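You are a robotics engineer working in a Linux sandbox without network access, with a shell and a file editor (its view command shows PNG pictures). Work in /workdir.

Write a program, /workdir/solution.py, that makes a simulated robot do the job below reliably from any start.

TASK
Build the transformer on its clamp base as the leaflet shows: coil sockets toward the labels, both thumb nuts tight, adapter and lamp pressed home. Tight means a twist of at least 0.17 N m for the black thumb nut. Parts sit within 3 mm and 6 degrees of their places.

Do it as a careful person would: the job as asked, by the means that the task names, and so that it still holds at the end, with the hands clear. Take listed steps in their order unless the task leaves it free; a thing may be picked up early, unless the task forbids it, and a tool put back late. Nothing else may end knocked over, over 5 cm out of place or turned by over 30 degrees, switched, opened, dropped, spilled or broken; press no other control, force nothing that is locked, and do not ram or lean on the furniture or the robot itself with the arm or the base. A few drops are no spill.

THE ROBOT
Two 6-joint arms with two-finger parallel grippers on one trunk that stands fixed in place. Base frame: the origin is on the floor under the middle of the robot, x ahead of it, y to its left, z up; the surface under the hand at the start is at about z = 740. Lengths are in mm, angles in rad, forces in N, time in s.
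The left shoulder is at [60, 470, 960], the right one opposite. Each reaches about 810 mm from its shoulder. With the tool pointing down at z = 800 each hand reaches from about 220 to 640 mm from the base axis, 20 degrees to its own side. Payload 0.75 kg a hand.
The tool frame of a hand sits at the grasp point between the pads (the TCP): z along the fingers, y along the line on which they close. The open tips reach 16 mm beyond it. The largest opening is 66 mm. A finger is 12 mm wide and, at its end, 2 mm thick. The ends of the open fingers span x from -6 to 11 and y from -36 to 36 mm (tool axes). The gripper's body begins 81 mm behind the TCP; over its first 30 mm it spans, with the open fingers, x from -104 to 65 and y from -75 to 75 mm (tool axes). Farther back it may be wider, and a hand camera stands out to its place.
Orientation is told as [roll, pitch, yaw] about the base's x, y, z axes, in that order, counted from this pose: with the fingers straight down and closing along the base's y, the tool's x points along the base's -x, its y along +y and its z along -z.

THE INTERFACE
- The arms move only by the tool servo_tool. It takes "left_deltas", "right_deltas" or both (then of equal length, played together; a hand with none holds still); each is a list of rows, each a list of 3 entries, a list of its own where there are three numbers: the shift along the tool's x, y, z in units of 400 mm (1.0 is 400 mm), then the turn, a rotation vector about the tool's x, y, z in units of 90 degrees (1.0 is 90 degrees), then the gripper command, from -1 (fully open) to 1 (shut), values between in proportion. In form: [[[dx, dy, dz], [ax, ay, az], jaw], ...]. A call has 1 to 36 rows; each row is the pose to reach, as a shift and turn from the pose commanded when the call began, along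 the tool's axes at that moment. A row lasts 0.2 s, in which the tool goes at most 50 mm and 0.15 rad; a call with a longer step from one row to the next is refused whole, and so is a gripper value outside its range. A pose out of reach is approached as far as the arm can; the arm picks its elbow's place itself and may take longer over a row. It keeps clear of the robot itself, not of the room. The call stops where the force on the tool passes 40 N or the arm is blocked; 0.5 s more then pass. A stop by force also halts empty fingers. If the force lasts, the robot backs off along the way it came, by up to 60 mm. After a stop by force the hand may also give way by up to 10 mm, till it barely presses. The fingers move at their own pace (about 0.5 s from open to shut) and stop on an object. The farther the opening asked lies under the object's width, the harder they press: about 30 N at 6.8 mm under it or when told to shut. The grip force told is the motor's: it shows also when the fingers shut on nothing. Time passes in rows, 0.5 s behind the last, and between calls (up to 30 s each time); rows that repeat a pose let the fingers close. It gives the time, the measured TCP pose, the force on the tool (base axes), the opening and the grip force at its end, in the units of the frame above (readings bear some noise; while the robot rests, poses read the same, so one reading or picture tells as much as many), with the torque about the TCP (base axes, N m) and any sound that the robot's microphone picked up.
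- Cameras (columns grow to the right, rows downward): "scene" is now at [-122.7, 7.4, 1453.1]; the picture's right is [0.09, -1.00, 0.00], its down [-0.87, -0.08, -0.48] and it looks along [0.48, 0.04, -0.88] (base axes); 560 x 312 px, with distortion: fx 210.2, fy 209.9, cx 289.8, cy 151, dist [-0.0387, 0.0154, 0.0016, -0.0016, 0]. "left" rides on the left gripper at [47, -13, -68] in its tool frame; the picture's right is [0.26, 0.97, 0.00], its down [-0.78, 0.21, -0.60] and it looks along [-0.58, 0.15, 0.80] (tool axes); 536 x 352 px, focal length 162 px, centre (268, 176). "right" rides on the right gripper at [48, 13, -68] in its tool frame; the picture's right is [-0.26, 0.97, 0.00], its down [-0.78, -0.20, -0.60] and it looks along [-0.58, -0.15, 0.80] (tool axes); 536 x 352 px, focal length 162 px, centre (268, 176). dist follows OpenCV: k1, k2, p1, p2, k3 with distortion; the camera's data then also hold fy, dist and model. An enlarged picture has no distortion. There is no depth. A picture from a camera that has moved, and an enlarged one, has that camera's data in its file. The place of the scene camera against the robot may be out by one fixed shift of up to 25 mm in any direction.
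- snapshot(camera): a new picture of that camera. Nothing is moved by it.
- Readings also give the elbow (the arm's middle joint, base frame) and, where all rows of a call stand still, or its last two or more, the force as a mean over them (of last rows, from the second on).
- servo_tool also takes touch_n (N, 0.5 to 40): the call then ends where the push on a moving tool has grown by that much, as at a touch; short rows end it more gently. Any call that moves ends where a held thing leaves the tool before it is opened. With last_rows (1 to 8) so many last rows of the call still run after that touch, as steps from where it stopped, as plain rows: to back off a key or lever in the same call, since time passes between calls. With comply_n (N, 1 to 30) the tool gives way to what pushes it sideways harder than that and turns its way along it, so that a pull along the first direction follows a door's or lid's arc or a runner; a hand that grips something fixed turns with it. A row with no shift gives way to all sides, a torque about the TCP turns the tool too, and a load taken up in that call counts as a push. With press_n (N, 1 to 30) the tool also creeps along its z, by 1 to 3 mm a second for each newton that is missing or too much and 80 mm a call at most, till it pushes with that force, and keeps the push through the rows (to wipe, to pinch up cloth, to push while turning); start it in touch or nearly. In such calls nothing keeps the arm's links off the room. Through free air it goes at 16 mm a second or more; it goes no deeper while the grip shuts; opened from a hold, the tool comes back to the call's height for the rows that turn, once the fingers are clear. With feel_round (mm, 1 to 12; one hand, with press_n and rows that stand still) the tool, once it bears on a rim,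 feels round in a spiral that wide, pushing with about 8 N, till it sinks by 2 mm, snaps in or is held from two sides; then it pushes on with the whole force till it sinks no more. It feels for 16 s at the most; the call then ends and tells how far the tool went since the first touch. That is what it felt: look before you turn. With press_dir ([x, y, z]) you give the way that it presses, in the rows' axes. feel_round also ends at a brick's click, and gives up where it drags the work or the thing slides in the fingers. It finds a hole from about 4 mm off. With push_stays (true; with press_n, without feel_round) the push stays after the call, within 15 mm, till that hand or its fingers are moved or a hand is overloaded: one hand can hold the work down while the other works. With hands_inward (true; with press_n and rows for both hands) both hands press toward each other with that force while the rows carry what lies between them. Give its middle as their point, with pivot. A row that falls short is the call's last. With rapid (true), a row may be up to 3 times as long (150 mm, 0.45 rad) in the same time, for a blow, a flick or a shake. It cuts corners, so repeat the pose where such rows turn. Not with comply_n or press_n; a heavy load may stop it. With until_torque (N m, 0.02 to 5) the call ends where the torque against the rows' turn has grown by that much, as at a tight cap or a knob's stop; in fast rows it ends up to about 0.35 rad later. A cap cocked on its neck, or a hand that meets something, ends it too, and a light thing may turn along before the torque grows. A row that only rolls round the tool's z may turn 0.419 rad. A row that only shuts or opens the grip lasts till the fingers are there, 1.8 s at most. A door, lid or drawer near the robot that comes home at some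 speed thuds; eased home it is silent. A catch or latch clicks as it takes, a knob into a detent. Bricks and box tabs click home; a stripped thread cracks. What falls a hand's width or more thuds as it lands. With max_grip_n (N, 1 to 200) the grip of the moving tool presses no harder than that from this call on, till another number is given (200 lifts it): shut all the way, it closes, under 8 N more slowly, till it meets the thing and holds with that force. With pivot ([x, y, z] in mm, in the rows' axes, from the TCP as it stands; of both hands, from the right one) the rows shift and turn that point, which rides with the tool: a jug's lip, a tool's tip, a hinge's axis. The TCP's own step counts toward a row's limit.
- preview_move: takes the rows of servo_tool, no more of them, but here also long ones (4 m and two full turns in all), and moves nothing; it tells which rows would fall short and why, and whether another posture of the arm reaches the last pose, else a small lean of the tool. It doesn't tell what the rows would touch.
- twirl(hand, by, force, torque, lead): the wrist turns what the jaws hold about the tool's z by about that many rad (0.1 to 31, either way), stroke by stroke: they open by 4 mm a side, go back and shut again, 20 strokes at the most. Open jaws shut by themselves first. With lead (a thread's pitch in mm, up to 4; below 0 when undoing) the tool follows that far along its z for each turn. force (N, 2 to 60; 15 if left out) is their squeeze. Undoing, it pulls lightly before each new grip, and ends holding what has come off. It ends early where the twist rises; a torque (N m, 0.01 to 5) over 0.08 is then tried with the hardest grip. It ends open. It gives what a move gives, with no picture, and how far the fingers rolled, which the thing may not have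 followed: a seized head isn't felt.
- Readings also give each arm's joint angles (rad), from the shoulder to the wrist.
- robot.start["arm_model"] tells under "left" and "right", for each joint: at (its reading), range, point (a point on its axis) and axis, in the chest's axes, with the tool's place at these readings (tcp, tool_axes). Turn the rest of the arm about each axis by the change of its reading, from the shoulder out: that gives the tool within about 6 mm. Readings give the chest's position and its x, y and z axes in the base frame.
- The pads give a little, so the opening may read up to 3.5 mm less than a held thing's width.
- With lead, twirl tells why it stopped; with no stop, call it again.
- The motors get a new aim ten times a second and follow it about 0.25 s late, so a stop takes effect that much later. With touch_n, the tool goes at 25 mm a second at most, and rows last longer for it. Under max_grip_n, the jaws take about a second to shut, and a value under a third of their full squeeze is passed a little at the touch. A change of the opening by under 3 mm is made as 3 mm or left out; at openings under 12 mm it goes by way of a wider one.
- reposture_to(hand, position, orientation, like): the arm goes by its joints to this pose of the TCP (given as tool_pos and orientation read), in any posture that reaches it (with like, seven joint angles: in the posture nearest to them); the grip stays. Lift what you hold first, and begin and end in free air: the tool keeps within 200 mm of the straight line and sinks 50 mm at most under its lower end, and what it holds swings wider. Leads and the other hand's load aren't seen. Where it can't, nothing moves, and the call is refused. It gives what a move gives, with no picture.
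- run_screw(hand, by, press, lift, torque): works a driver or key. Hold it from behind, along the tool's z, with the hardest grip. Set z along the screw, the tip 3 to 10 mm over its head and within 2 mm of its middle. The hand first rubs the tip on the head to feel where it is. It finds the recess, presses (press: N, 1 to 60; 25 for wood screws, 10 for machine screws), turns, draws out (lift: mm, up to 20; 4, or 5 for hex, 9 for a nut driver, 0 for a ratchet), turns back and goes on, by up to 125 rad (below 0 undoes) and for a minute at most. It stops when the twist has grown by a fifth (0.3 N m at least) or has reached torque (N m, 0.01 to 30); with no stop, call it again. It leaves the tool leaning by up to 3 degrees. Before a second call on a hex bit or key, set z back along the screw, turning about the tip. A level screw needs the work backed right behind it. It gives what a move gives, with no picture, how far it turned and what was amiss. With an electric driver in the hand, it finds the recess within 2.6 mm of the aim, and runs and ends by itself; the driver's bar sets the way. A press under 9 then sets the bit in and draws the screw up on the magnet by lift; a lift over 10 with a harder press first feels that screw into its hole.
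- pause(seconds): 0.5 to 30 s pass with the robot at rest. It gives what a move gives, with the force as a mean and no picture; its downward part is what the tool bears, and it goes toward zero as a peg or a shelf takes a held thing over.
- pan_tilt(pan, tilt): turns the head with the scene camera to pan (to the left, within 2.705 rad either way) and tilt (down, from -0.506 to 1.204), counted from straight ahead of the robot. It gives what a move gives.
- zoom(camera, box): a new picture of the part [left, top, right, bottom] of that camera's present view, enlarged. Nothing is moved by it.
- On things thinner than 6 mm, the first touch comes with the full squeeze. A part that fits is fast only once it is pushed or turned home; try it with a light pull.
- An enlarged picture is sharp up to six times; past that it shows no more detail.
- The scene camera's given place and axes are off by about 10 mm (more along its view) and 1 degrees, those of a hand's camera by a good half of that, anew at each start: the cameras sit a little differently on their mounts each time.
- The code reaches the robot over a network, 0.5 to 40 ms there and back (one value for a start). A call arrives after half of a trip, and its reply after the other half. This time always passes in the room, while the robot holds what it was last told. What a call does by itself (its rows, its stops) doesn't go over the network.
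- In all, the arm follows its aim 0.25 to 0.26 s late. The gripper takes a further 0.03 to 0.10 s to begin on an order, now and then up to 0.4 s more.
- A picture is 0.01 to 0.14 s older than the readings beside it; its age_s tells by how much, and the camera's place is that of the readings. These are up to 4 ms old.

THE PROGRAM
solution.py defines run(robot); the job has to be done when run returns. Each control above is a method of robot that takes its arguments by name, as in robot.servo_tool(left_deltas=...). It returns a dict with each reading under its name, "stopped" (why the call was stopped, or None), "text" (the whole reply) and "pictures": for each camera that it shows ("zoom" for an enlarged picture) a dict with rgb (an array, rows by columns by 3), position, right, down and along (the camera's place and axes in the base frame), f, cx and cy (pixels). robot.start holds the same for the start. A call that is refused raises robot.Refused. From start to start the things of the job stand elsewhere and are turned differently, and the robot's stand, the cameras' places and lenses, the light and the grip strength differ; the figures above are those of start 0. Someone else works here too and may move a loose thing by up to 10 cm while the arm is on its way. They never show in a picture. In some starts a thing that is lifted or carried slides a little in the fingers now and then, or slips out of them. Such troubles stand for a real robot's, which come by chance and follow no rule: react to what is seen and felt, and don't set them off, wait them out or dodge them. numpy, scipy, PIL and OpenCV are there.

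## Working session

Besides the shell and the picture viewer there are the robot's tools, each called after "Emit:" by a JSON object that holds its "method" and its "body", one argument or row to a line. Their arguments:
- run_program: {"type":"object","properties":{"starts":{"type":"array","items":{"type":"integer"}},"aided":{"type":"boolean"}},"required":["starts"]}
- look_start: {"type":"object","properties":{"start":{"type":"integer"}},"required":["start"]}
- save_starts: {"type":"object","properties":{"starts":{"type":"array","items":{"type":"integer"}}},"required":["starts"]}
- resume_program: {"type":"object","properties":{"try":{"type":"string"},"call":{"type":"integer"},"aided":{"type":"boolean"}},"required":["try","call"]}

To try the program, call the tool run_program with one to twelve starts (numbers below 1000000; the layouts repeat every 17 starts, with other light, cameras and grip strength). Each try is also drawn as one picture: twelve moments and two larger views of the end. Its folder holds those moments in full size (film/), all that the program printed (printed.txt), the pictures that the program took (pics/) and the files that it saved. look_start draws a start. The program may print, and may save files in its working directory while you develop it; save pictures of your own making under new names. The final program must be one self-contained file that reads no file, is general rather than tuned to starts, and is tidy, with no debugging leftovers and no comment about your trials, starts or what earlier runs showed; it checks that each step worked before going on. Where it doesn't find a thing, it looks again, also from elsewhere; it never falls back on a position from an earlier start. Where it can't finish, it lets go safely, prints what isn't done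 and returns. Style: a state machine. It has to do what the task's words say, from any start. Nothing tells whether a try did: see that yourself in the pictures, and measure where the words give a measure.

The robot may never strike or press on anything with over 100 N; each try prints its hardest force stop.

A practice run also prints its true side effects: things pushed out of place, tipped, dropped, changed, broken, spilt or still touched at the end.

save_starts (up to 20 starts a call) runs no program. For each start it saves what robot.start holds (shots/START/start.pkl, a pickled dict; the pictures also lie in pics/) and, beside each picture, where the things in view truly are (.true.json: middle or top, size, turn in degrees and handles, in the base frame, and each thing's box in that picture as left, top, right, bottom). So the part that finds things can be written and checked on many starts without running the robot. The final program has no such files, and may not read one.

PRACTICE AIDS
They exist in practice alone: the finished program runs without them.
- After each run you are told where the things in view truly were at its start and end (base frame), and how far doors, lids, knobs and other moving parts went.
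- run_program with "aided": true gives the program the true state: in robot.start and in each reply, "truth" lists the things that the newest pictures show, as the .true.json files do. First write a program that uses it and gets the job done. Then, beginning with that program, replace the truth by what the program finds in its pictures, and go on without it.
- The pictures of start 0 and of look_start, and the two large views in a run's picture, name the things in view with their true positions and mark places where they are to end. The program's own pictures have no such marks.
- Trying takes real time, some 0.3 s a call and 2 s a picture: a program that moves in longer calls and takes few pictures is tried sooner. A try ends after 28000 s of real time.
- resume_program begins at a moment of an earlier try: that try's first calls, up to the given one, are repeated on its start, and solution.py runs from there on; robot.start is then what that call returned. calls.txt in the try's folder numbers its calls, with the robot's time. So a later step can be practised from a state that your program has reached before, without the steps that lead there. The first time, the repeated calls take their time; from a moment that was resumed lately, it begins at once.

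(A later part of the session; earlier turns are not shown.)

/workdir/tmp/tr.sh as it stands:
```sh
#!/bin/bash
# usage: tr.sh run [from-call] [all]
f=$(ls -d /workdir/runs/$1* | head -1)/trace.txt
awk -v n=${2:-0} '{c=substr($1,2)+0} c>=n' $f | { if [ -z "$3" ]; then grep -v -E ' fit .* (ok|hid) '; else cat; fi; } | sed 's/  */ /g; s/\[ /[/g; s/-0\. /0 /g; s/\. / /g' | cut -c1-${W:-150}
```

```bash
cd /workdir && cat src/i_bench.py; cat src/g_eyes.py
```

```text
# ---------------------------------------------------------------------------
# The bench: arms, cameras and things as the robot believes them to be
# ---------------------------------------------------------------------------

def sliding(part, shift, angle):
    """The covariance of a held part that slides (mm) and turns (degrees) between the pads."""
    across = adjoint(inv(part.local) @ pose(FINGERTIP - 5 * UP))
    return across @ spread((shift, shift / 6, shift), (angle / 4, angle, angle / 6)) @ across.T


class Bench:
    WORK_AREA = np.array([(x, y, z) for x, z in ((190, 740), (740, 900)) for y in (-450, 490)])

    def __init__(self, robot):
        self.robot, self.belief = robot, Belief()
        self.arms = [Arm(robot, side, self.belief) for side in SHOULDERS]
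        self.eyes = {arm: Camera(robot, arm.side, arm.camera) for arm in self.arms}
        self.head = Camera(robot, "scene", Node(self.belief, None, np.eye(4), spread(1, 1)))
        self.things = [Thing(self.belief, name, kind) for name, kind in (
            ("board", BOARD), ("leaflet", LEAFLET), ("base", BASE), ("red coil", RED_COIL), ("blue coil", BLUE_COIL),
            ("bar", BAR), ("core", CORE), ("yoke", YOKE), ("lamp", LAMP), ("adapter", ADAPTER),
            ("thumb nut", NUT), ("thumb nut", NUT))]
        self.board, self.leaflet, self.base, _, _, self.bar = self.things[:6]
        for thing in self.things:
            thing.haunts += [(self.board, T, spread((2, 2, 0.3), (0.5, 0.5, 2))) for T in STORAGE.get(thing.kind, ())]
        self.decoys = []  # (kind, point) of finds that a closer look did not bear out

    def others(self, *skipped):
        """The known things that are not in a hand."""
        held = [arm.load for arm in self.arms]
        return [thing for thing in self.things if thing.known and thing not in skipped and thing not in held]

    # Moving

    def go(self, arm, T):
        """Takes the tool to T along a free path."""
        arm.travel(plan_path(Space(self.others()), arm, arm.posture_for(T)))

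    def rise(self, arm, least=35.0):
        """Lifts the hand straight up, and so far that its load comes clear of what is under it."""
        if arm.load:
            skin = apply(arm.load.place, arm.load.kind.skin)
            least = max(least, (Space(self.others()).grown(skin, 3) - skin[:, 2]).max() + 10)
        heights = np.linspace(0, least, int(least / 8) + 2)[1:]
        arm.follow([raised(arm, arm.posture, height) for height in heights], dwell=1)

    def park(self, arm):
        T = pose((300, SHOULDERS[arm.side][1], 1080), TOOL_DOWN)
        if norm(arm.place[:3, 3] - T[:3, 3]) > 50:
            self.go(arm, T)

    def make_room_for(self, arm):
        for other in self.arms:
            if other is not arm:
                self.park(other)

    def view_from(self, arm, point, distance, yaw, leans=(0, 15, 30, 45), ahead=0.3):
        """Brings the hand's camera to look at a point, from the robot's side or by yaw degrees from its own.

        leans: tilts of the hand to try.  ahead: how far beyond the fingertips the point is to be seen.
        Returns whether the arm can do that."""
        space = Space(self.others())
        for farther, lean in itertools.product((1, 1.25, 1.6), leans):
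            R = rot_z(-yaw * DEG * np.sign(SHOULDERS[arm.side][1])) @ rot_y(-lean * DEG) @ TOOL_DOWN
            q = arm.posture_for(pose(point - R @ apply(arm.camera.local, farther * distance * unit(UP - ahead * Y_AXIS)), R))
            points, room = body(arm, q[None], FULL_OPENING)
            if strain(q) < 0.8 and not space.cramped(points, np.maximum(room + 6, 18)).any():
                self.make_room_for(arm)
                arm.travel(plan_path(space, arm, q))
                if arm.jaw < FULL_OPENING:
                    arm.set_jaw(FULL_OPENING)
                return True
        return False

    # Seeing

    def blockers(self, camera, skipped):
        """What may hide the node skipped from a camera."""
        found = [(thing.shape, thing.place, 0.7) for thing in self.things
                 if thing.known and thing.root.known and thing not in (skipped, self.board)]
        for arm in self.arms:
            own = camera is self.eyes[arm]
            if skipped is not arm.tool:
                found.append((fingers(round(arm.opening)), arm.place, 1.2 if own else 4))
            if not own:
                _, elbow, wrist, _ = chain(arm.posture)
                found.append((HAND_BODY, arm.place, 8))
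                for a, b in ((np.zeros(3), elbow), (elbow, wrist)):
                    axes = Rotation.align_vectors([b - a], [UP])[0].as_matrix()
                    found.append((LIMB, arm.root.place @ pose(a, axes), 12))
        back = inv(camera.node.place)
        return [(shape, back @ T, margin) for shape, T, margin in found]

    def fit(self, camera, view, node, shape=None, least=0.3):
        """Corrects the belief if the view shows a thing about where it is expected.

        Returns the share of its edges that were found: 0 if that is under least, None if it is hidden."""
        T, _, covariance = self.belief.link(camera.node, node)
        covariance, blockers = covariance + self.fit_error(T), self.blockers(camera, node)
        fit = Fit(view, shape or node.shape, T, covariance, blockers)
        if any(node is arm.load and camera is self.eyes[arm] for arm in self.arms):
            slid = Fit(view, node.shape, T, covariance + sliding(node, 3, 4), blockers, seed=1)
            if slid.support > fit.support + 0.04:
                fit = slid
        if fit.support < 0.5 and fit.in_plain_view and not shape:
            wider = Fit(view, node.shape, T, 3 * covariance + spread(4, 2), blockers, seed=1)
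            if wider.support > max(fit.support + 0.15, 0.55) and wider.in_plain_view:
                fit = wider
        surprise = fit.change @ np.linalg.solve(covariance, fit.change)
        say_fit(self, camera, view, node, fit, surprise)  #dev
        if fit.count < 15 or fit.support < np.interp(surprise, (30, 100), (least, 0.5)):
            return 0 if fit.in_plain_view else None
        if surprise > 30:
            if fit.count < 120 and fit.visible < 0.6:
                return None
            self.blame(camera, node, fit.change)
        self.take_in(camera, node, fit)
        return fit.support

    @staticmethod
    def fit_error(T):
        """The error that remains in the fit of a thing at T in a camera's frame, most of it in depth."""
        sight = inv(T)[:3, 3]
        return spread(0.15 + 0.0003 * norm(sight), 0.25) + np.pad(0.005 ** 2 * np.outer(sight, sight), (0, 3))

    def take_in(self, camera, node, fit):
        self.belief.correct(self.belief.link(camera.node, node)[1], fit.information, fit.pull, self.fit_error(fit.T))

    def blame(self, camera, node, change):
        """Makes room in the belief for an unforeseen change: the thing has moved, or a hand is not where it seems."""
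        hands = [arm.tool for arm in self.arms if (camera is self.eyes[arm]) != (node is arm.load)]
        for culprit in [node] + (hands if not isinstance(node.parent, Thing) else []):
            local = adjoint(inv(culprit.place) @ node.place) @ change
            if culprit in (self.board, self.leaflet, self.base):
                local[2:5] = 0
            culprit.doubt(np.outer(local, local))

    def measure(self, camera, things, framed=None, least=0.3):
        """Fits the things in one picture that holds them all, or those framed."""
        view = camera.look_at(np.vstack([apply(thing.place, thing.shape.corners) for thing in framed or things]))
        return [self.fit(camera, view, thing, least=least) for thing in things]

    def measure_assembly(self, camera, framed, held=()):
        """Fits the base, all that is built on it and what is held over it, in one picture."""
        self.base.doubt(spread((0.3, 0.3, 0), (0, 0, 0.15)))
        things = [thing for thing in self.others() if thing.root is self.base]
        things = [*held, *sorted(things, key=lambda thing: thing is not self.base)]
        return dict(zip(things, self.measure(camera, things, framed)))

    def lay_on_ground(self, thing):
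        """Takes in that a loose thing lies flat if it seems to lie nearly so, and never within the table."""
        if thing.parent:
            return
        kind, middle = thing.kind, pose(thing.shape.middle)
        tip = tipping(kind, thing.place[:3, :3], kind.rests)
        level = thing.place @ middle @ pose(rotation=turn(tip)) @ inv(middle)
        T, flat = Ground(self.others(thing)).settle(kind, level, thing.middle[2])
        if flat and norm(tip) < 5 * DEG and abs(T[2, 3] - level[2, 3]) < 3.5:
            thing.tie(T, spread((1000, 1000, 0.3), (0.3, 0.3, 1000), T))
        skin = apply(thing.place, kind.skin)
        sunk = (Ground([self.board]).under(skin) - skin[:, 2]).max()
        if 0 < sunk < 3:
            thing.local = shifted(thing.local, sunk * UP)

    def locate(self, camera, view, thing, favourites=()):
        """Searches a whole view for a thing, at last also on top of the others; returns whether it is there."""
        thing.known = False
        ground = Ground([other for other in self.others(self.leaflet) if other.root.known])
        for on_things, enough in ((False, 0.62), (True, 0.8))[:2 if self.base.known and thing.kind.grips else 1]:
            search = Search(view, camera.node.place, thing.kind, ground, self.blockers(camera, thing), on_things)
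            rating, T, covariance, fit = search.best(
                self.belief.link(self.board if self.board.known else None, camera.node)[2],
                [*favourites, *((node.place @ T, covariance) for node, T, covariance in thing.haunts if node.known)],
                [point for kind, point in self.decoys if kind is thing.kind],
                [(other.shape, inv(thing.place) @ other.place) for other in self.others() if other.root is thing])
            say('   locate', camera.name, thing.name, on_things, round(rating, 2), T is not None and pq(T), fit and round(fit.support, 2))  #dev
            if rating > enough:
                thing.known, thing.seen_closely = True, camera is not self.head
                thing.put(None, T, covariance + spread((60, 60, 0), (0, 0, 20), T))
                self.take_in(camera, thing, fit)
                self.fit(camera, view, thing)
                break
        return thing.known

    def locate_near(self, arm, thing, point, reach, favourites=()):
        """Searches for a thing around a point through a hand's camera."""
        camera = self.eyes[arm]
        area = point + reach * np.array([(x, y, z) for x in SIDES for y in SIDES for z in (-0.1, 0.3)])
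        return self.locate(camera, camera.panorama(area, 2.5 * norm(point - arm.camera.place[:3, 3])), thing, favourites)

    def aim_head(self, pan, tilt):
        self.robot.pan_tilt(pan=pan, tilt=tilt)
        told = View(self.robot.snapshot(camera="scene")["pictures"]["scene"]).told
        self.head.node.put(None, told, spread(15, 1.2))

    def survey(self):
        """Checks the loose things in the head camera's view, and searches it for those that are missing."""
        view = self.head.panorama(self.WORK_AREA, 1150)
        for thing in self.others():
            if not thing.parent:
                thing.doubt(spread((2, 2, 0), (0, 0, min(2, 100 / thing.shape.radius)), thing.place))
                seen = self.fit(self.head, view, thing)
                thing.known = seen is None or seen > 0.45
        for thing in self.things:
            if not thing.known and self.locate(self.head, view, thing) and thing is self.base:
                self.board.flip(HALF_TURN[int(thing.place[:3, 1] @ self.board.place[:3, 1] < 0)])

    def hunt(self, thing):
        """Searches for a thing through the hands' cameras, also behind what hides it from the head."""
        behind = self.base.place[:3, 3] + (80, 0, 0) if self.base.known else np.array([500, 0, BOARD_TOP])
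        for arm in self.arms:
            side = np.sign(SHOULDERS[arm.side][1])
            for point, yaw in ((behind + (0, 60 * side, 0), 90), ((520, 280 * side, BOARD_TOP), 45),
                               ((330, 280 * side, BOARD_TOP), 90), ((330, 60 * side, BOARD_TOP), 90)):
                if self.view_from(arm, np.array(point), 270, yaw) and self.locate_near(arm, thing, np.array(point), 140):
                    return True
        return False

    def see_fingers(self, arm):
        camera, shape = self.eyes[arm], fingers(round(arm.opening, 1))
        self.fit(camera, camera.look_at(apply(arm.place, shape.point), 12), arm.tool, shape)

    def calibrate(self, arm):
        """Learns where the hand and its camera truly are from views of the fingers, the base and the board."""
        camera, point = self.eyes[arm], self.base.place[:3, 3] + (-20, 30 * np.sign(SHOULDERS[arm.side][1]), 40)
        for distance, yaw in ((340, 35), (290, 90), (280, 0)):
            if self.view_from(arm, point, distance, yaw, ahead=0):
                wide = camera.enlarge(camera.size / 2, 1)
                camera.balance(wide["rgb"])
                self.see_fingers(arm)
                if self.fit(camera, View(wide, camera.gain), self.base):
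                    self.fit(camera, View(wide, camera.gain), self.board)
                    self.measure(camera, [self.base])


# ---------------------------------------------------------------------------
# Cameras
# ---------------------------------------------------------------------------

class Camera:
    MAX_ZOOM, MAX_PIXELS_PER_MM = 6.0, 4.5

    def __init__(self, robot, name, node):
        picture = robot.start["pictures"][name]
        self.robot, self.name, self.node, self.f = robot, name, node, picture["f"]
        self.size = np.array(picture["rgb"].shape[1::-1], float)
        self.matrix = np.array([(self.f, 0, picture["cx"]), (0, self.f, picture["cy"]), (0, 0, 1)], float)
        self.distortion = np.array(picture.get("dist", np.zeros(5)), float)
        self.gain = np.ones(3)
        self.balance(picture["rgb"])

    def balance(self, rgb):
        """Sets the colour gains from the green mat in a picture."""
        colours = cv2.blur(rgb, (3, 3)).reshape(-1, 3)
        r, g, b = colours.T.astype(float)
        mat = (g > 1.15 * r) & (g > 1.15 * b) & (g > 45)
        if mat.sum() > 1000:
            self.gain = MAT_RGB / np.median(colours[mat], 0)

    def pixels(self, points):
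        seen = apply(inv(self.node.place), points)
        seen[:, 2] = np.maximum(seen[:, 2], 0.3 * np.abs(seen[:, :2]).max(1))
        return cv2.projectPoints(seen, np.zeros(3), np.zeros(3), self.matrix, self.distortion)[0][:, 0]

    def enlarge(self, middle, zoom):
        half = self.size / zoom / 2
        middle = np.clip(middle, half, self.size - half)
        area = np.r_[middle - half, middle + half].clip(0, np.tile(self.size, 2))
        return self.robot.zoom(camera=self.name, box=area.tolist())["pictures"]["zoom"]

    def look_at(self, points, margin=6):
        """The most enlarged view that holds the points."""
        pixels = self.pixels(points).clip(0, self.size)
        closest = self.MAX_PIXELS_PER_MM * norm(points.mean(0) - self.node.place[:3, 3]) / self.f
        zoom = np.clip(min(*self.size / (np.ptp(pixels, axis=0) + 2 * margin), closest), 1, self.MAX_ZOOM)
        return View(self.enlarge((pixels.min(0) + pixels.max(0)) / 2, zoom), self.gain)

    def panorama(self, points, f):
        """One view of the points with focal length f, put together from several pictures."""
        pixels, zoom = self.pixels(points).clip(0, self.size), min(f / self.f, self.MAX_ZOOM)
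        tile = self.size / zoom
        low, high = pixels.min(0) + tile / 2, pixels.max(0) - tile / 2
        counts = np.ceil(np.maximum(high - low, 0) / (0.92 * tile)).astype(int) + 1
        tiles = [self.enlarge(middle, zoom) for middle in itertools.product(*map(np.linspace, low, high, counts))]
        corners = np.array([((0, 0), self.size) - np.array([t["cx"], t["cy"]]) for t in tiles])
        corners *= f / np.array([t["f"] for t in tiles])[:, None, None]
        centre = -corners.min((0, 1))
        size = np.ceil(corners.max((0, 1)) + centre).astype(int)
        rgb = np.zeros((size[1], size[0], 3), np.uint8)
        for t in tiles:
            scale = f / t["f"]
            shift = centre - 0.5 - scale * (np.array([t["cx"], t["cy"]]) - 0.5)
            cv2.warpAffine(t["rgb"], np.c_[scale * np.eye(2), shift], tuple(size), rgb,
                           cv2.INTER_LINEAR, cv2.BORDER_TRANSPARENT)
        return View(dict(tiles[0], rgb=rgb, f=f, cx=centre[0], cy=centre[1]), self.gain)
```

```bash
cd /workdir && W=170 tmp/tr.sh 035_start41 215 | head -60
```

```text
[216 263s] off seat [0 -1.2 15.6 -0.3 -0.8 -0.2] F [-14.4, 15.6, -4.5] T[0 -1 15.] y0 t90
[219 264s] off seat [0.5 0.8 10.5 0.3 -0.7 0.2] F [-5.2, 7.1, 0.8] T[1 1 10.] y0 t89
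[222 266s] off seat [0 0.2 3.9 0.1 0.5 0 ] F [-14.9, 15.6, -3.0] T[0 1 3.] y0 t90
[225 267s] off seat [0 -0.4 1.3 0 0 0 ] F [15.7, -17.2, -4.4] T[0 0 1.] y0 t90
[225 267s] == land (397)
[228 269s] off seat [-0.1 -0.6 0 -0.1 0 0 ] F [-1.8, 1.9, 2.8] T[0 0 0.] y0 t90
[228 269s] == release (401)
[231 272s] released [-0.1 -0.7 0.2 -0.5 0 0 ] T[0 0 0.] y0 t90
[231 272s] == check (405)
[234 279s] check yoke 0.85 [0 -0.6 0.1 -1.7 -0.3 -0.3] T[0 0 0.] y0 t90
[234 279s] == choose (410)
[234 279s] bar left at [516.2 267 764.2 0.7 -0.8 -89.4] grasp [3.2 0 9.9 0 180 0 ] rest False
[234 279s] == approach (411)
[237 286s] == grasp (419)
[241 289s] off [0.7 -0.2 -18.1 0.5 0.2 0 ]
[243 291s] off [0.2 0.9 -17 0 -0.1 0 ]
[245 292s] off [1.3 -1.4 -0.3 -0.2 -0.3 0 ]
[246 294s] width 21.3 22 32.7
[248 296s] in hand [2.1 0.1 -0.7 1.2 -0.1 0 ]
[248 296s] == carry (431)
[248 296s] == align (431)
[251 299s] off seat [-1.8 -0.6 38.2 -0.2 0.1 0.1] F [5.3, -3.5, 4.5] T[-2 -1 39.] y0 t3
[254 301s] off seat [-0.9 -0.2 32.8 -0.3 0.3 0 ] F [-1.7, 3.6, 2.1] T[-1 0 34.] y0 t3
[257 302s] off seat [1.4 0.5 30.8 0 0 0 ] F [5.5, -5.9, -3.9] T[1 0 32.] y0 t2
[260 304s] off seat [0 -0.1 26 -0.1 0 0.1] F [17.0, -18.2, 0.0] T[0 0 27.] y0 t2
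[260 304s] == insert (447)
[263 306s] off seat [0.4 0.2 16.3 -0.2 0.1 0.1] F [4.9, -4.9, 3.3] T[0 0 17.] y0 t3
[266 308s] off seat [0.5 0.5 -0.5 0.4 -0.1 -0.1] F [5.4, -5.8, 10.3] T[0 0 1.] y0 t2
[266 308s] == release (455)
[269 312s] released [0.5 -0.6 -0.6 0.5 -0.1 0.1] T[0 -1 0.] y0 t0
[269 312s] == check (459)
[272 317s] check yoke 0.81 [0 -1.5 -0.2 1.2 -0.3 -0.4] bar 0.76 [0 -0.5 -0.9 0.9 -0.2 0 ] T[0 -1 0.] y0 t0
[272 317s] == choose (464)
[272 317s] thumb nut right at [576.2 -143.4 747.5 0 0 1.4] grasp [-8.1 0 13.2 176.5 0 35.1] rest [345 25 756.5 0 0 20 ]
[272 317s] == approach (468)
[277 333s] fit r thumb nut JUMP n51 s0.54 v1.00 m30 [-10.5 2 5.7 1 -0.1 19.1]
[279 333s] locate right thumb nut False 1.7 [571.7 -142.8 750.8 1.2 0.5 9.6] 0.7
[279 333s] == choose (483)
[279 333s] thumb nut right at [574.6 -141 750.9 1.3 1.7 5.2] grasp [-0.7 -0.4 12.4 -40.9 152.7 8.1] rest [345 25 756.5 0 0 20 ]
[279 333s] == approach (493)
[282 347s] == choose (502)
[282 347s] thumb nut right at [567.7 -139.6 752.7 1.7 -0.4 14.4] grasp [-0.4 0 15.8 0 165 0 ] rest [345 25 756.5 0 0 60 ]
[282 347s] == approach (511)
[285 355s] == grasp (517)
[289 358s] off [-5.1 -0.1 -17.4 -0.3 0.2 0.2]
[291 360s] off [-5 0.4 -15.8 0 -0.2 0.2]
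[293 361s] off [4.8 -0.4 3.2 0.2 0.7 -0.3]
[295 363s] width 23.8 24.4 32.9
[297 365s] in hand [4.8 0.1 2.9 0 0.6 0 ]
[297 365s] == carry (528)
[297 365s] == set_down (528)
[305 377s] == choose (543)
[305 377s] thumb nut left at [344.1 23.7 756.5 0 -0.1 59.9] grasp [-1.6 2.8 11.9 155.9 -90 0 ] rest False
[305 377s] == approach (544)
[310 391s] == grasp (555)
[314 394s] off [-0.9 -0.8 -18.9 0.1 0.2 0.1]
[316 395s] off [1.2 0.9 -16.6 -0.1 0.2 0.3]
[318 397s] off [0.3 -0.9 -0.4 -0.1 0.2 0 ]
[319 398s] width 22.8 24.4 32.9
[321 400s] in hand [0.6 0.1 -0.3 0.2 0.6 0 ]
```

```bash
cd /workdir && cat tmp/t42.py; python tmp/t42.py 035_start34 035_start41 035_start48 035_start49 2>&1 | cut -c1-400; grep -n "YOKE\|^CORE\|^BAR" src/b_parts.py | head; cat dev/log.py
```

```text
exec(open('/workdir/tmp/lib2.py').read())
import sys,re
for run in sys.argv[1:]:
    log=load(run); T={}; last=None; out=[]
    states={int(m.group(1)):m.group(2) for m in re.finditer(r'\[(\d+) \d+s\] == (\w+)',open(rundir(run)+'/trace.txt').read())}
    for i,l in enumerate(log):
        for t in l[2].get('truth') or []: T[t['name']]=t
        if 'iron yoke' in T and 'horseshoe core' in T and 'clamp base' in T:
            b=T['clamp base']; R=rot_z(b['yaw']*DEG)
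            d=(np.array(T['iron yoke']['centre'])-b['centre'])@R; c=(np.array(T['horseshoe core']['centre'])-b['centre'])@R
            if norm(d[:2])<8 and abs(T['iron yoke']['centre'][2]-843)<1.5:
                v=(tuple(d[:2].round(1)),tuple(c[:2].round(1)),round(T['iron yoke']['yaw']-b['yaw'],1))
                if v!=last:
                    st=states[max(k for k in states if k<=i)]
                    out.append(f'{i}{st[:4]} y{d[0]:.0f},{d[1]:.0f} c{c[0]:.0f},{c[1]:.0f} {v[2]:.0f}')
                last=v
    o=[x for k,x in enumerate(out) if k==0 or x.split(' ',1)[1]!=out[k-1].split(' ',1)[1]]
    print(run,' | '.join(o[:16]))
print(T['iron yoke'])
035_start34 218land y-1,-1 c0,0 181 | 219land y-0,-1 c0,0 181 | 260rele y-0,-3 c0,0 180 | 319run_ y-0,-3 c0,0 179 | 380run_ y-0,-3 c0,0 180 | 381run_ y-0,-3 c0,0 179 | 391run_ y-0,-3 c0,0 180 | 398tigh y-0,-3 c-1,0 180 | 418tigh y-1,-3 c-1,-1 180 | 467inse y-1,-3 c-1,0 180 | 501run_ y-1,-3 c-1,-1 180 | 514run_ y-0,-3 c-1,-1 180 | 522run_ y-0,-2 c0,0 180 | 559run_ y-0,-2 c0,0 179 | 568tigh y-0,-3 c
035_start41 223alig y-0,-1 c0,0 0 | 267rele y-0,-2 c0,0 0 | 366run_ y-0,-3 c0,0 0 | 427tigh y-0,-2 c0,0 0 | 440tigh y-0,-3 c0,0 0 | 446tigh y-0,-2 c0,0 0 | 514run_ y1,-2 c0,0 0 | 531run_ y1,-3 c0,0 0 | 639tigh y1,-3 c1,-0 0 | 714pres y1,-4 c1,-0 0 | 717rele y1,-4 c-0,-1 0 | 718rele y1,-4 c0,0 0 | 752set_ y1,-2 c0,0 0 | 787pres y1,-3 c0,0 0 | 796rele y1,-4 c1,-1 0
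035_start48 214land y2,-0 c0,0 0 | 220land y-2,-1 c0,0 0 | 223land y-1,0 c0,0 0 | 232land y1,-1 c0,0 0 | 637pres y1,-2 c0,0 0 | 641rele y1,-1 c0,0 0 | 693pres y1,-2 c0,0 0
035_start49 263alig y-0,-1 c0,0 180 | 266land y2,1 c0,0 180 | 275land y-0,-2 c0,0 180 | 284land y1,-1 c0,0 180 | 579run_ y1,-1 c1,-0 180 | 683tigh y2,-1 c1,-0 180 | 695tigh y1,-1 c0,0 180 | 793pres y1,-2 c0,0 180 | 799pres y1,-2 c-0,-1 180 | 802rele y-0,-3 c-1,-1 180 | 834alig y-0,-2 c-1,-1 180 | 837alig y-0,-1 c-1,0 180 | 854pres y-0,-2 c-1,0 180 | 855rele y-0,-2 c-1,-1 180
{'name': 'iron yoke', 'centre': [443.0, 69.0, 843.0], 'size': [90.0, 20.0, 20.0], 'yaw': 90.0, 'tilt': 1, 'foot_top_z': [833.0, 853.0]}
130:CORE, YOKE, BAR, NUT = make_core(), make_yoke(), make_bar(), make_nut()


# ---- dev only ----
import pickle, time, os, traceback, sys, glob
np.set_printoptions(precision=2, suppress=True, linewidth=200)
KIND_NAMES = {id(v): k for k, v in list(globals().items()) if isinstance(v, Kind)}
class Log:
    def __init__(s, robot):
        s.r = robot; s.start = robot.start; s.Refused = robot.Refused; s.log = [('start', {}, s.slim(robot.start), 0)]; s.tag = None
        s.truth = {}; s.clock = 0; s.take(robot.start); s.offset = 0; s.out = open('trace.txt', 'w'); s.t0 = time.time()
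    def take(s, r):
        s.clock = r.get('clock', s.clock)
        if r.get('truth'):
            s.last_truth = r['truth']
            for n in {t['name'] for t in r['truth']}: s.truth[n] = [t for t in r['truth'] if t['name'] == n]
    def slim(s, r):
        r = dict(r); r['pictures'] = {c: {k: v for k, v in p.items() if k != 'rgb'} for c, p in r.get('pictures', {}).items()}; return r
    def __getattr__(s, n):
        if n in ('last_truth',): raise AttributeError(n)
        def f(**k):
            t = time.time(); r = getattr(s.r, n)(**k); s.log.append((n, dict(k, tag=s.tag), s.slim(r), time.time() - t)); s.take(r); return r
        return f
    @property
    def calls(s): return len(s.log) - 1 + s.offset
    def save(s): pickle.dump(s.log, open('log.pkl', 'wb')); s.out.flush()
RB = None
def say(*a):
    print(f'[{RB.calls} {RB.clock:.0f}s]', *a, file=RB.out, flush=True)
def checkpoint(obj, name):
    class P(pickle.Pickler):
        def persistent_id(self, o):
            if o is RB: return 'robot'
            if isinstance(o, Kind): return 'g:' + KIND_NAMES[id(o)]
            if isinstance(o, type) and globals().get(o.__name__) is o: return 'g:' + o.__name__
            if isinstance(o, (View, Space)): return 'none'
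    P(open(f'ck_{RB.calls:04d}_{name}.pkl', 'wb'), 2).dump(obj)
def restore(path):
    class U(pickle.Unpickler):
        def persistent_load(self, i): return RB if i == 'robot' else None if i == 'none' else globals()[i[2:]]
    RB.offset = int(os.path.basename(path).split('_')[1]); return U(open(path, 'rb')).load()
def pq(T): return np.r_[T[:3, 3], turn_of(T) / DEG].round(1)
def dq(c): return np.r_[c[:3], c[3:] / DEG].round(1)
def overlay(view, fits, name):
    im = np.clip(view.rgb, 0, 255).astype(np.uint8)[..., ::-1]
    k = 1.5 if im.shape[1] < 700 else 1
    im = cv2.resize(cv2.LUT(im, (255 * (np.arange(256) / 255) ** .8).astype(np.uint8)), None, fx=k, fy=k, interpolation=cv2.INTER_CUBIC)
    for f in fits:
        if not hasattr(f, 'edge'): continue
        for p, w in zip(view.project(apply(f.T, f.edge.local)), f.weight):
            x, y = ((p + .5) * k - .5).round().astype(int)
            cv2.rectangle(im, (x, y), (x + 1, y + 1), (0, 255, 0) if w > .5 else (255, 0, 255), -1)
    cv2.putText(im, name, (4, 14), 0, 0.5, (0, 255, 255), 1)
    os.makedirs('fits', exist_ok=True); cv2.imwrite(f'fits/{name}.jpg', im, [cv2.IMWRITE_JPEG_QUALITY, 88])
def say_fit(s, camera, view, node, f, m):
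    if not hasattr(view, 'fits'): view.fits = []; view.name = f'{RB.calls:04d}_{camera.name}'
    bl = [(next((KIND_NAMES[id(k)] for k in globals().values() if isinstance(k, Kind) and k.shape is sh), None) or ('HAND_BODY' if sh is HAND_BODY else 'LIMB' if sh is LIMB else 2 * float(sh.corners[0, 1] * -1 - .33)), T, m) for sh, T, m in f.blockers]
    if hasattr(node, 'kind') and view.size[0] < 700:
        os.makedirs('fits', exist_ok=True); pickle.dump(dict(call=RB.calls - RB.offset, cam=camera.name, gain=camera.gain, kind=KIND_NAMES[id(node.kind)], T=f.expected, cov=f.covariance, blockers=bl, found=f.T, support=f.support, held=isinstance(node.parent, Node) and not isinstance(node.parent, Thing)), open(f'fits/{view.name}_{len(view.fits)}.pkl', 'wb'))
    view.fits.append(f); overlay(view, view.fits, view.name)
    c = f.change; R = node.place[:3, :3]
    ok = f.count >= 15 and f.support >= (0.3 if m < 30 else 0.5)
    say(f'   fit {camera.name[0]} {getattr(node, "name", "fingers")}', ('ok' if m < 30 else 'JUMP') if ok else 'NO' if f.in_plain_view else 'hid', f'n{f.count:.0f} s{f.support:.2f} v{f.visible:.2f} m{m:.0f}', dq(np.r_[R @ c[:3], R @ c[3:]]))
def begin(robot):
    global RB
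    RB = Log(robot); return RB
```

```bash
cd /workdir && cat src/b_parts.py | sed -n 1,189p
```

```text
# ---------------------------------------------------------------------------
# The kit. On the board and the base, x runs from the blue label to the red
# one and the labels lie toward -y.
# ---------------------------------------------------------------------------

TABLE_TOP, BOARD_TOP = 740.0, 749.0
POST_X, LEG_X, PIN_X, SOCKET_Y = 82.0, 35.0, 9.5, -36.5
POCKET_FLOOR, STUD_TOP = 14.0, 128.0
SIDES = (-1, 1)
LEVEL = np.eye(3)
HALF_TURN = [LEVEL, rot_z(np.pi)]
BRICK_TURNS = HALF_TURN + [rot_x(np.pi), rot_y(np.pi)]
X_AXIS, Y_AXIS, Z_AXIS = np.eye(3)


class Kind:
    """A sort of thing.

    colours: paints by which it is found.  rests: turns in which it can lie on a table.
    twins: turns that leave it the same.  grips: (point, closing axis, width, cost).
    poor_grips: those that serve only to move it."""

    def __init__(self, shape, colours, rests=(LEVEL,), twins=(LEVEL,), grips=(), poor_grips=(), weight=0.0,
                 balance=(0, 0, 0)):
        self.shape, self.colours, self.rests, self.twins = shape, colours, rests, twins
        self.grips, self.poor_grips, self.weight, self.balance = grips, poor_grips, weight, np.array(balance, float)
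        _, first = np.unique((shape.point / 4).round(), axis=0, return_index=True)
        boxes = [s.corners for s in shape.solids if not s.smooth]
        self.skin = np.vstack([shape.point[first]] + boxes)


def make_board():
    solids = [box((-310, 310), (-135, 135), (-9, 0), "wood", 0.5), box((185, 285), (74, 106), (0, 20))]
    solids += [box((x - 3.5, x + 3.5), (63, 111), (0, 10)) for x in (-250, -140)]
    return Kind(Shape(solids, step=4), ["wood"])


def make_leaflet():
    tent = Solid([(x, y, z) for x in (-210, 210) for y, z in ((-96, 0), (96, 0), (0, 265))], "white")
    return Kind(Shape([tent], step=5), ["white"])


def make_base():
    solids = [box((-100, 100), (-52, 52), (0, 12), "navy", 1.0)]
    solids += frame((58.7, 24.4), (45.7, 10.7), (12, 30.7), "navy")
    for side in SIDES:
        solids += [lathe(side * POST_X, 0, [(12, 6), (103.3, 6)], "steel"),
                   lathe(side * POST_X, 0, [(103.3, 2.9), (STUD_TOP - 1, 2.9), (STUD_TOP, 1.9)], "steel")]
    marks = [(rectangle((-95.4, 95.4), (-49.3, -26.7), 12), UP, "white", "navy"),
             (rectangle((-92.2, -4.1), (-46.9, -29.2), 12), UP, "blue", "white"),
             (rectangle((4.1, 92.2), (-46.9, -29.2), 12), UP, "red", "white")]
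    return Kind(Shape(solids, marks, step=2), ["navy", "red", "white"])


def make_core():
    solids = [box((-45, 45), (-10, 10), (-35, -15), "iron")]
    solids += [Solid(np.vstack([rectangle((x - r, x + r), (-r, r), z) for z, r in ((-15, 10), (33.8, 10), (35, 8.8))]), "iron")
               for x in (-LEG_X, LEG_X)]
    seams = [(np.array([(side * 25, y, -15), (side * 45, y, -15)]), (0, y / 10, 0), "steel", "steel")
             for side in SIDES for y in (-10, 10)]
    grips = [((side * LEG_X, 0, z), X_AXIS, 20, 0) for side in SIDES for z in (0, 10, 22)]
    grips += [((x, 0, -25), Z_AXIS, 20, 0.3) for x in (-8, 0, 8)] + [((0, 0, -22), Y_AXIS, 20, 0.5)]
    grips += [((side * LEG_X, 0, 0), Y_AXIS, 20, 0.5) for side in SIDES]
    return Kind(Shape(solids, seams), ["iron"], [LEVEL, rot_x(90 * DEG), rot_y(90 * DEG), rot_x(np.pi)],
                HALF_TURN, grips, weight=5.8, balance=(0, 0, -6.6))


def make_yoke():
    twins = [rot_x(k * 90 * DEG) @ twin for k in range(4) for twin in HALF_TURN]
    grips = [((x, 0, 0), axis, 20, 0) for x in (-24, -12, 0, 12, 24) for axis in (Y_AXIS, Z_AXIS)]
    return Kind(Shape([box((-45, 45), (-10, 10), (-10, 10), "iron", 0.5)]), ["iron"],
                [LEVEL, rot_y(90 * DEG)], twins, grips, weight=2.8)


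def make_bar():
    marks = [(circle(side * POST_X, 0, 5 * face, 3.75, 16), face * UP, "steel", "white")
             for side in SIDES for face in SIDES]
    marks += [(rectangle((-92, 92), (-11, 11), 5 * face), face * UP, "white", "steel") for face in SIDES]
    grips = [((x, 0, 0), axis, width, abs(x) / 60)
             for x in (-36, -18, 0, 18, 36) for axis, width in ((Y_AXIS, 22), (Z_AXIS, 10))]
    return Kind(Shape([box((-92, 92), (-11, 11), (-5, 5), "steel", 0.5)], marks), ["white"],
                [LEVEL, rot_x(90 * DEG)], BRICK_TURNS, grips, weight=1.1)


def make_coil(colour):
    bore = (10.75, 10.75)
    solids = frame((23, 23), bore, (18.8, 22), colour) + frame((23, 23), bore, (-22, -18.8), colour)
    solids += frame((21.4, 21.4), bore, (-18.8, 18.8), "copper")
    solids += [box((-23, 23), (-48, -23.2), (-22, 0.5), colour, 0.7)]
    marks = [(circle(side * PIN_X, SOCKET_Y, 0.5, radius, 16), UP, inside, outside) for side in SIDES
             for radius, inside, outside in ((2.35, "black", "white"), (3.7, "white", colour))]
    grips = [((0, y, z), X_AXIS, 46, cost) for y, z, cost in ((-4, 16, 0), (-4, 5, 0), (-35, -9, 0.3))]
    grips += [((0, 0, 16), Y_AXIS, 46, 0), ((0, 0, 12), Y_AXIS, 46, 0)]
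    grips += [((x, y, 0), Z_AXIS, 44, 0.3) for x, y in ((-16, 0), (16, 0), (0, 16))]
    rests = [LEVEL, rot_x(np.pi), rot_y(90 * DEG), rot_y(-90 * DEG), rot_x(-90 * DEG), rot_x(90 * DEG)]
    return Kind(Shape(solids, marks), [colour, "copper"], rests, [LEVEL], grips, weight=1.2, balance=(0, -4, -1))


def make_module(colour, head):
    solids = [box((-17, 17), (-8.5, 8.5), (-11, 11), colour, 1.2)] + head
    solids += [lathe(side * PIN_X, 0, [(-26, 0.8), (-24.5, 1.9), (-11, 1.9)], "steel", 12) for side in SIDES]
    grips = [((0, 0, z), X_AXIS, 34, abs(z) / 20) for z in (0, 3)] + [((0, 0, 3), Y_AXIS, 17, 0.3)]
    grips += [((16.5 * x, 8 * y, 0), Z_AXIS, 22, 1.5) for x in SIDES for y in SIDES]
    by_the_pins = [((0, 0, -19), X_AXIS, 22.8, 1.0)]
    return Kind(Shape(solids, step=1), [colour], [rot_x(90 * DEG), rot_y(90 * DEG)], HALF_TURN, grips, by_the_pins, weight=0.2)


def make_adapter():
    return make_module("iron", [lathe(0, 0, [(11, 6), (14, 6)], "steel"),
                                 lathe(0, 0, [(14, 4.8), (25.3, 4.8)], "steel")])


def make_lamp():
    bulb = [(23 + 6.1 * np.sin(a), 6.1 * np.cos(a)) for a in np.linspace(-1.2, 1.2, 6)]
    return make_module("white", [lathe(0, 0, [(11, 5), (17, 5)], "steel"), lathe(0, 0, bulb, "bulb", 12)])


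def make_nut():
    solids = [lathe(0, 0, [(-3.5, 12.3), (7.5, 12.3)], "iron", 24), lathe(0, 0, [(-7.5, 7), (-3.5, 7)], "iron", 12)]
    marks = [(circle(0, 0, 7.5 * face, 3.35, 16), face * UP, "steel", "iron") for face in SIDES]
    twins = [rot_z(k * 30 * DEG) for k in range(12)]
    grips = [((0, 0, z), twin[:, 0], 24.4, cost) for twin in twins[:6] for z, cost in ((2, 0), (-0.5, 1.2))]
    by_the_faces = [((0, 0, 0), Z_AXIS, 15, 0.5)]
    return Kind(Shape(solids, marks, step=1), ["iron"], [LEVEL, rot_x(np.pi), rot_x(90 * DEG)], twins, grips, by_the_faces, weight=0.1)


BOARD, LEAFLET, BASE = make_board(), make_leaflet(), make_base()
CORE, YOKE, BAR, NUT = make_core(), make_yoke(), make_bar(), make_nut()
BLUE_COIL, RED_COIL, ADAPTER, LAMP = make_coil("blue"), make_coil("red"), make_adapter(), make_lamp()
HOLDER_SLOTS = [pose((x, 90, 31)) for x in (209, 261)]
STORAGE = {BAR: [pose((-195, 87, 15))], ADAPTER: HOLDER_SLOTS, LAMP: HOLDER_SLOTS}  # on the board


# ---------------------------------------------------------------------------
# The hand, in tool axes
# ---------------------------------------------------------------------------

FULL_OPENING = 66.0
FINGERTIP = np.array([3.2, 0.0, 16.4])
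# Cross-sections of a finger: z, half width inside, half width outside, inner y, outer y.
FINGER_SECTIONS = np.array([(16.4, 4.95, 4.95, 0.33, 1.65), (-48, 27.9, 18.4, 6.4, 29.4), (-78, 26, 24, 6.4, 30)])


def finger_section(z, side, opening):
    inner, outer, near, far = (np.interp(-z, -FINGER_SECTIONS[:, 0], column) for column in FINGER_SECTIONS.T[1:])
    return np.array([(FINGERTIP[0] + x, side * (opening / 2 + y), z)
                     for x, y in ((-inner, near), (inner, near), (outer, far), (-outer, far))])


@functools.lru_cache(32)
def fingers(opening):
    """The fingers as the hand's camera sees them."""
    solids = []
    for side in SIDES:
        tip, slim, wide, root = (finger_section(z, side, opening) for z in (16.4, -20, -48, -78))
        knuckle = [(3 + 26 * np.cos(a), side * (opening / 2 + y), -54 + 26 * np.sin(a))
                   for a in np.arange(12) * 30 * DEG for y in (7, 30)]
        solids += [Solid(np.vstack([tip, slim]), "finger"), Solid(np.vstack([slim, wide])),
                   Solid(np.vstack([root, knuckle]))]
    return Shape(solids, step=0.8)


HAND_BODY = Shape([box((-17, 31), (-76, 76), (-101, -77)), box((-41, 35), (-35, 35), (-220, -101)),
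                   box((-116, -41), (-21, 21), (-141, -99)), box((31, 64), (-26, 26), (-101, -66))])
LIMB = Shape([box((-35, 35), (-35, 35), (-30, 330))])


def box_skin(x, y, z, step=12.5):
    """Points on the faces of a box, but for the face toward the wrist."""
    grid = np.array(list(itertools.product(*(np.linspace(a, b, int(np.ceil((b - a) / step)) + 1) for a, b in (x, y, z)))))
    return grid[np.isin(grid[:, 0], x) | np.isin(grid[:, 1], y) | (grid[:, 2] == z[1])]


@functools.lru_cache(64)
def hand_skin(side, opening):
    """Points on the hand, and the room in mm that each must keep."""
    parts = []
    for z in (16.4, 13, 9, 4, -2, -8, -15, -22, -30, -39, -48, -58, -68):
        for finger in SIDES:
            ring = finger_section(z, finger, opening)
            if z < 0:
                ring = np.vstack([ring, (ring + np.roll(ring, 1, 0))[1:] / 2])
            parts.append((ring, 1 if z > 0 else 3))
    camera_y = (-26, -6) if side == "left" else (6, 26)
    parts += [(box_skin((-17, 31), (-76, 76), (-101, -77)), 6), (box_skin((-41, 11), (-22, 22), (-136, -102), 17), 6),
              (box_skin((-116, -41), (-21, 21), (-141, -99), 14), 6), (box_skin((42, 64), camera_y, (-96, -72)), 6)]
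    return np.vstack([p for p, _ in parts]), np.concatenate([np.full(len(p), room) for p, room in parts])
```

```bash
cd /workdir && W=170 tmp/tr.sh 035_start46 840 all | head -60; ls runs/035_start46/fits | grep jpg | sed -n '/^08[6-9]/p' | tr '\n' ' '
```

```text
[840 947s] push 10 [0.9, -2.6, 16.9] None T[-1 2 5.] y180 t2
[841 947s] fit l adapter ok n83 s0.59 v0.86 m0 [0 0 -0.4 0 -0.3 0 ]
[841 947s] fit l base ok n113 s0.75 v0.15 m1 [0.2 0.3 0.2 -0.1 0 -0.1]
[841 947s] fit l red coil ok n133 s0.58 v0.47 m1 [0.2 -0.3 -0.3 0 -0.1 -0.2]
[841 947s] fit l blue coil ok n89 s0.67 v0.35 m1 [0.1 -0.2 0.1 0.1 0.1 0 ]
[841 947s] fit l bar ok n127 s0.78 v1.00 m4 [-0.2 0.3 0.6 0 0.4 0.1]
[841 947s] fit l core hid n0 s0.00 v0.01 m0 [0 0 0 0 0 0.]
[841 947s] fit l yoke ok n48 s0.65 v0.41 m2 [0.2 -0.1 -0.1 -0.1 0 0.3]
[841 947s] fit l thumb nut hid n0 s0.00 v0.00 m0 [0 0 0 0 0 0.]
[841 947s] fit l thumb nut hid n0 s0.00 v0.00 m0 [0 0 0 0 0 0.]
[842 947s] fit s adapter hid n0 s0.00 v0.00 m0 [0 0 0 0 0 0.]
[842 947s] fit s base ok n275 s0.81 v0.26 m0 [0 0 -0.2 0.1 0.1 0 ]
[842 947s] fit s red coil ok n66 s0.82 v0.24 m0 [0.1 0 -0.2 0 0 -0.1]
[842 947s] fit s blue coil hid n0 s0.00 v0.00 m0 [0 0 0 0 0 0.]
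[842 947s] fit s bar ok n89 s0.72 v0.20 m0 [0.4 0.2 -0.3 0 -0.1 0 ]
[842 947s] fit s core hid n0 s0.00 v0.00 m0 [0 0 0 0 0 0.]
[842 947s] fit s yoke hid n0 s0.00 v0.00 m0 [0 0 0 0 0 0.]
[842 947s] fit s thumb nut hid n0 s0.00 v0.00 m0 [0 0 0 0 0 0.]
[842 947s] fit s thumb nut ok n66 s0.70 v1.00 m0 [0.3 0 -0.5 0 0 0 ]
[842 947s] off seat [-0.2 1.5 4.2 0.9 0.2 -0.2] F [0.9, -2.6, 16.9] T[-1 2 5.] y180 t2
[843 948s] push 16 [1.7, -1.5, 20.3] None T[-1 2 5.] y180 t2
[844 948s] fit l adapter ok n85 s0.59 v0.86 m0 [0 -0.1 -0.2 0 0 -0.1]
[844 948s] fit l base ok n129 s0.76 v0.17 m1 [0 0.4 0.1 -0.1 0 0 ]
[844 948s] fit l red coil ok n133 s0.61 v0.47 m1 [0 -0.3 -0.4 0 -0.2 -0.1]
[844 948s] fit l blue coil ok n86 s0.57 v0.37 m1 [0 -0.3 0.1 0.1 -0.1 0 ]
[844 948s] fit l bar ok n122 s0.73 v1.00 m3 [-0.2 0.2 0.5 0 0.4 0 ]
[844 948s] fit l core hid n0 s0.00 v0.01 m0 [0 0 0 0 0 0.]
[844 948s] fit l yoke ok n48 s0.66 v0.41 m2 [0.1 -0.1 -0.1 -0.1 0 0.3]
[844 948s] fit l thumb nut hid n0 s0.00 v0.00 m0 [0 0 0 0 0 0.]
[844 948s] fit l thumb nut hid n0 s0.00 v0.00 m0 [0 0 0 0 0 0.]
[845 948s] fit s adapter hid n0 s0.00 v0.00 m0 [0 0 0 0 0 0.]
[845 948s] fit s base ok n275 s0.78 v0.26 m0 [0 -0.1 0 0 0.1 0 ]
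[845 948s] fit s red coil ok n65 s0.80 v0.24 m0 [0 -0.1 -0.3 0 0 -0.1]
[845 948s] fit s blue coil hid n0 s0.00 v0.00 m0 [0 0 0 0 0 0.]
[845 948s] fit s bar ok n89 s0.73 v0.20 m0 [0.4 0.2 -0.2 0 -0.1 0 ]
[845 948s] fit s core hid n0 s0.00 v0.00 m0 [0 0 0 0 0 0.]
[845 948s] fit s yoke hid n0 s0.00 v0.00 m0 [0 0 0 0 0 0.]
[845 948s] fit s thumb nut hid n0 s0.00 v0.00 m0 [0 0 0 0 0 0.]
[845 948s] fit s thumb nut ok n68 s0.70 v1.00 m0 [0.3 0 -0.4 0 0 0 ]
[845 948s] off seat [-0.2 1.5 3.9 0.9 0.2 -0.2] F [1.7, -1.5, 20.3] T[-1 2 5.] y180 t2
[846 950s] push 22 [0.2, 0.0, 26.7] None T[-1 2 5.] y180 t2
[847 950s] fit l adapter ok n88 s0.60 v0.86 m0 [0 0 -0.1 0.1 0 0 ]
[847 950s] fit l base ok n119 s0.76 v0.16 m0 [0.2 0.2 0 -0.1 0 -0.1]
[847 950s] fit l red coil ok n135 s0.55 v0.49 m2 [-0.3 -0.1 -0.3 0 -0.3 -0.1]
[847 950s] fit l blue coil ok n89 s0.53 v0.39 m3 [-0.1 -0.4 0 0.2 -0.3 0 ]
[847 950s] fit l bar ok n127 s0.78 v0.99 m7 [0.3 0.2 0.6 0 0.3 0.1]
[847 950s] fit l core hid n5 s0.63 v0.02 m0 [0 0 0 0 0 0.]
[847 950s] fit l yoke ok n49 s0.67 v0.41 m3 [-0.2 -0.2 -0.1 -0.1 0 0.3]
[847 950s] fit l thumb nut hid n0 s0.00 v0.00 m0 [0 0 0 0 0 0.]
[847 950s] fit l thumb nut hid n0 s0.00 v0.00 m0 [0 0 0 0 0 0.]
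[848 950s] fit s adapter hid n0 s0.00 v0.00 m0 [0 0 0 0 0 0.]
[848 950s] fit s base ok n275 s0.78 v0.26 m0 [0.1 0 -0.1 0.1 0.1 0.1]
[848 950s] fit s red coil ok n65 s0.78 v0.25 m1 [-0.3 0 -0.2 0 0 0 ]
[848 950s] fit s blue coil hid n0 s0.00 v0.00 m0 [0 0 0 0 0 0.]
[848 950s] fit s bar ok n95 s0.72 v0.21 m0 [0.5 0.2 -0.2 0 -0.1 0 ]
[848 950s] fit s core hid n0 s0.00 v0.00 m0 [0 0 0 0 0 0.]
[848 950s] fit s yoke hid n0 s0.00 v0.00 m0 [0 0 0 0 0 0.]
[848 950s] fit s thumb nut hid n0 s0.00 v0.00 m0 [0 0 0 0 0 0.]
[848 950s] fit s thumb nut ok n64 s0.68 v1.00 m0 [0.2 0 -0.3 0 0 0 ]
[848 950s] off seat [-0.3 1.5 3.6 0.9 0 -0.4] F [0.2, 0.0, 26.7] T[-1 2 5.] y180 t2
0864_right.jpg 0866_right.jpg 0869_right.jpg 0872_right.jpg 0873_right.jpg 0875_right.jpg 0877_right.jpg 0880_right.jpg 0883_right.jpg 0884_right.jpg 0889_right.jpg 0892_right.jpg 0894_right.jpg 0897_right.jpg 0899_right.jpg 
```

```bash
cd /workdir && W=150 tmp/tr.sh 035_start46 860 all | grep -v "fit . \(base\|board\|red\|blue\|bar\|core\|yoke\|thumb\|adapter\|leaflet\)" | head -50; rm -f tmp/a.png; python tools.py tmp/a.png 3 0.6 runs/035_start46/fits/0889_right.jpg runs/035_start46/fits/0892_right.jpg runs/035_start46/fits/0894_right.jpg runs/035_start46/fits/0897_right.jpg runs/035_start46/fits/0899_right.jpg $(ls runs/035_start47/fits/081*right.jpg | head -1)
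```

```text
[864 979s] fit r lamp ok n132 s0.48 v1.00 m1 [0.3 -1.1 -0.5 -0.1 0.3 0.5]
[866 979s] locate right lamp False 1.51 [601.1 -177.9 748.5 0.1 -127.2 -127.1] 0.65
[866 979s] fit r lamp ok n137 s0.66 v1.00 m0 [0 0 -0.3 0 0 0 ]
[866 979s] == choose (1331)
[866 979s] lamp right at [601 -177.8 748.5 0.6 -127 -127 ] grasp [-8.8 15 0 -29.6 -110.4 110.4] rest [361.3 0.2 757.5 73.7 -61.9 -61.9]
[866 979s] == approach (1331)
[869 983s] fit r lamp ok n130 s0.47 v1.00 m0 [0 -0.2 0.3 0 0 -0.2]
[869 983s] == grasp (1335)
[872 986s] fit r fingers ok n136 s0.56 v1.00 m27 [0 -0.9 1.4 0.1 -0.5 -0.2]
[873 986s] fit r lamp ok n127 s0.66 v0.77 m0 [-0.1 -0.3 -0.3 0.1 0.1 0 ]
[873 986s] off [10.1 0.4 -17.2 0 0.2 -0.1]
[875 988s] fit r lamp ok n118 s0.67 v0.71 m0 [0.3 -0.3 0.2 0 0.1 0 ]
[875 988s] off [7.3 -0.2 -14.4 0 0.1 0.1]
[877 989s] fit r lamp ok n121 s0.65 v0.71 m0 [0 -0.1 0.2 -0.1 0.1 -0.2]
[877 989s] off [-0.3 0.2 -0.8 0 0 -0.2]
[878 990s] width 20.8 22 33.6
[880 992s] fit r lamp ok n46 s0.73 v0.22 m0 [-0.5 0 -0.4 0 1.1 0 ]
[880 992s] in hand [0.4 0 -1.3 0 1.1 0 ]
[880 992s] == carry (1345)
[880 992s] == set_down (1345)
[883 1005s] fit r lamp ok n41 s0.59 v0.22 m0 [0.1 0 0.2 0.6 -0.2 -0.1]
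[889 1011s] fit r lamp ok n112 s0.66 v0.69 m0 [0.4 -0.3 0.2 -0.1 0 -1.4]
[889 1011s] == choose (1364)
[889 1011s] lamp right at [364.2 0.7 757.5 73.1 -62.9 -62.9] grasp [0 11.7 7.2 100.8 -100.8 41.8] rest False
[889 1011s] == approach (1364)
[892 1018s] fit r lamp ok n134 s0.39 v1.00 m0 [0.1 0.6 0.4 0 0 -0.1]
[894 1018s] locate right lamp False 0.72 [364.3 1.2 757.5 73.1 -62.9 -62.9] 0.42
[894 1018s] fit r lamp ok n136 s0.43 v1.00 m0 [0 0 0 0 0 -0.]
[894 1018s] == choose (1371)
[894 1018s] lamp right at [364 1.1 757.5 73.1 -63.1 -63 ] grasp [0 8.6 5.9 105.7 -105.7 35.9] rest False
[894 1018s] == approach (1371)
[897 1022s] fit r lamp ok n126 s0.37 v1.00 m0 [0.2 0.5 0.3 0.1 0 0.2]
[899 1022s] locate right lamp False 0.75 [364.2 1.5 757.5 73.2 -62.8 -62.9] 0.45
[899 1022s] fit r lamp ok n132 s0.44 v1.00 m0 [0 0 0 0 0 0.]
[899 1022s] == choose (1376)
[899 1022s] lamp right at [363.9 1.2 757.6 73.5 -62.8 -62.8] grasp [0 10.7 8.7 105.7 -105.7 35.9] rest False
[899 1022s] == approach (1376)
[902 1026s] fit r lamp ok n130 s0.39 v1.00 m0 [-0.1 -0.1 -0.1 0.1 0.1 0 ]
[904 1026s] locate right lamp False 0.75 [363.9 1.1 757.5 73.2 -62.7 -62.8] 0.42
[904 1026s] fit r lamp ok n126 s0.42 v1.00 m0 [0 0 0 0 -0.1 0 ]
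[904 1026s] == choose (1381)
[904 1026s] lamp right at [363.7 1 757.6 73.4 -63 -62.9] grasp [0 11.7 7.2 100.8 -100.8 41.8] rest False
[904 1026s] == approach (1381)
[907 1030s] fit r lamp ok n132 s0.38 v1.00 m0 [0.3 -0.4 -0.1 -0.1 0.2 0.1]
[909 1030s] locate right lamp False 0.76 [364 0.7 757.5 73.1 -62.8 -62.9] 0.44
[909 1030s] fit r lamp ok n139 s0.45 v1.00 m0 [0 0 0 0 0 -0.]
[909 1030s] == choose (1387)
[909 1030s] lamp right at [363.9 0.7 757.5 73.2 -62.9 -62.7] grasp [0 10.7 8.7 105.7 -105.7 35.9] rest False
[909 1030s] == approach (1387)
[912 1035s] fit r lamp ok n134 s0.39 v1.00 m0 [0.4 0.2 0.1 0 0 0 ]
```

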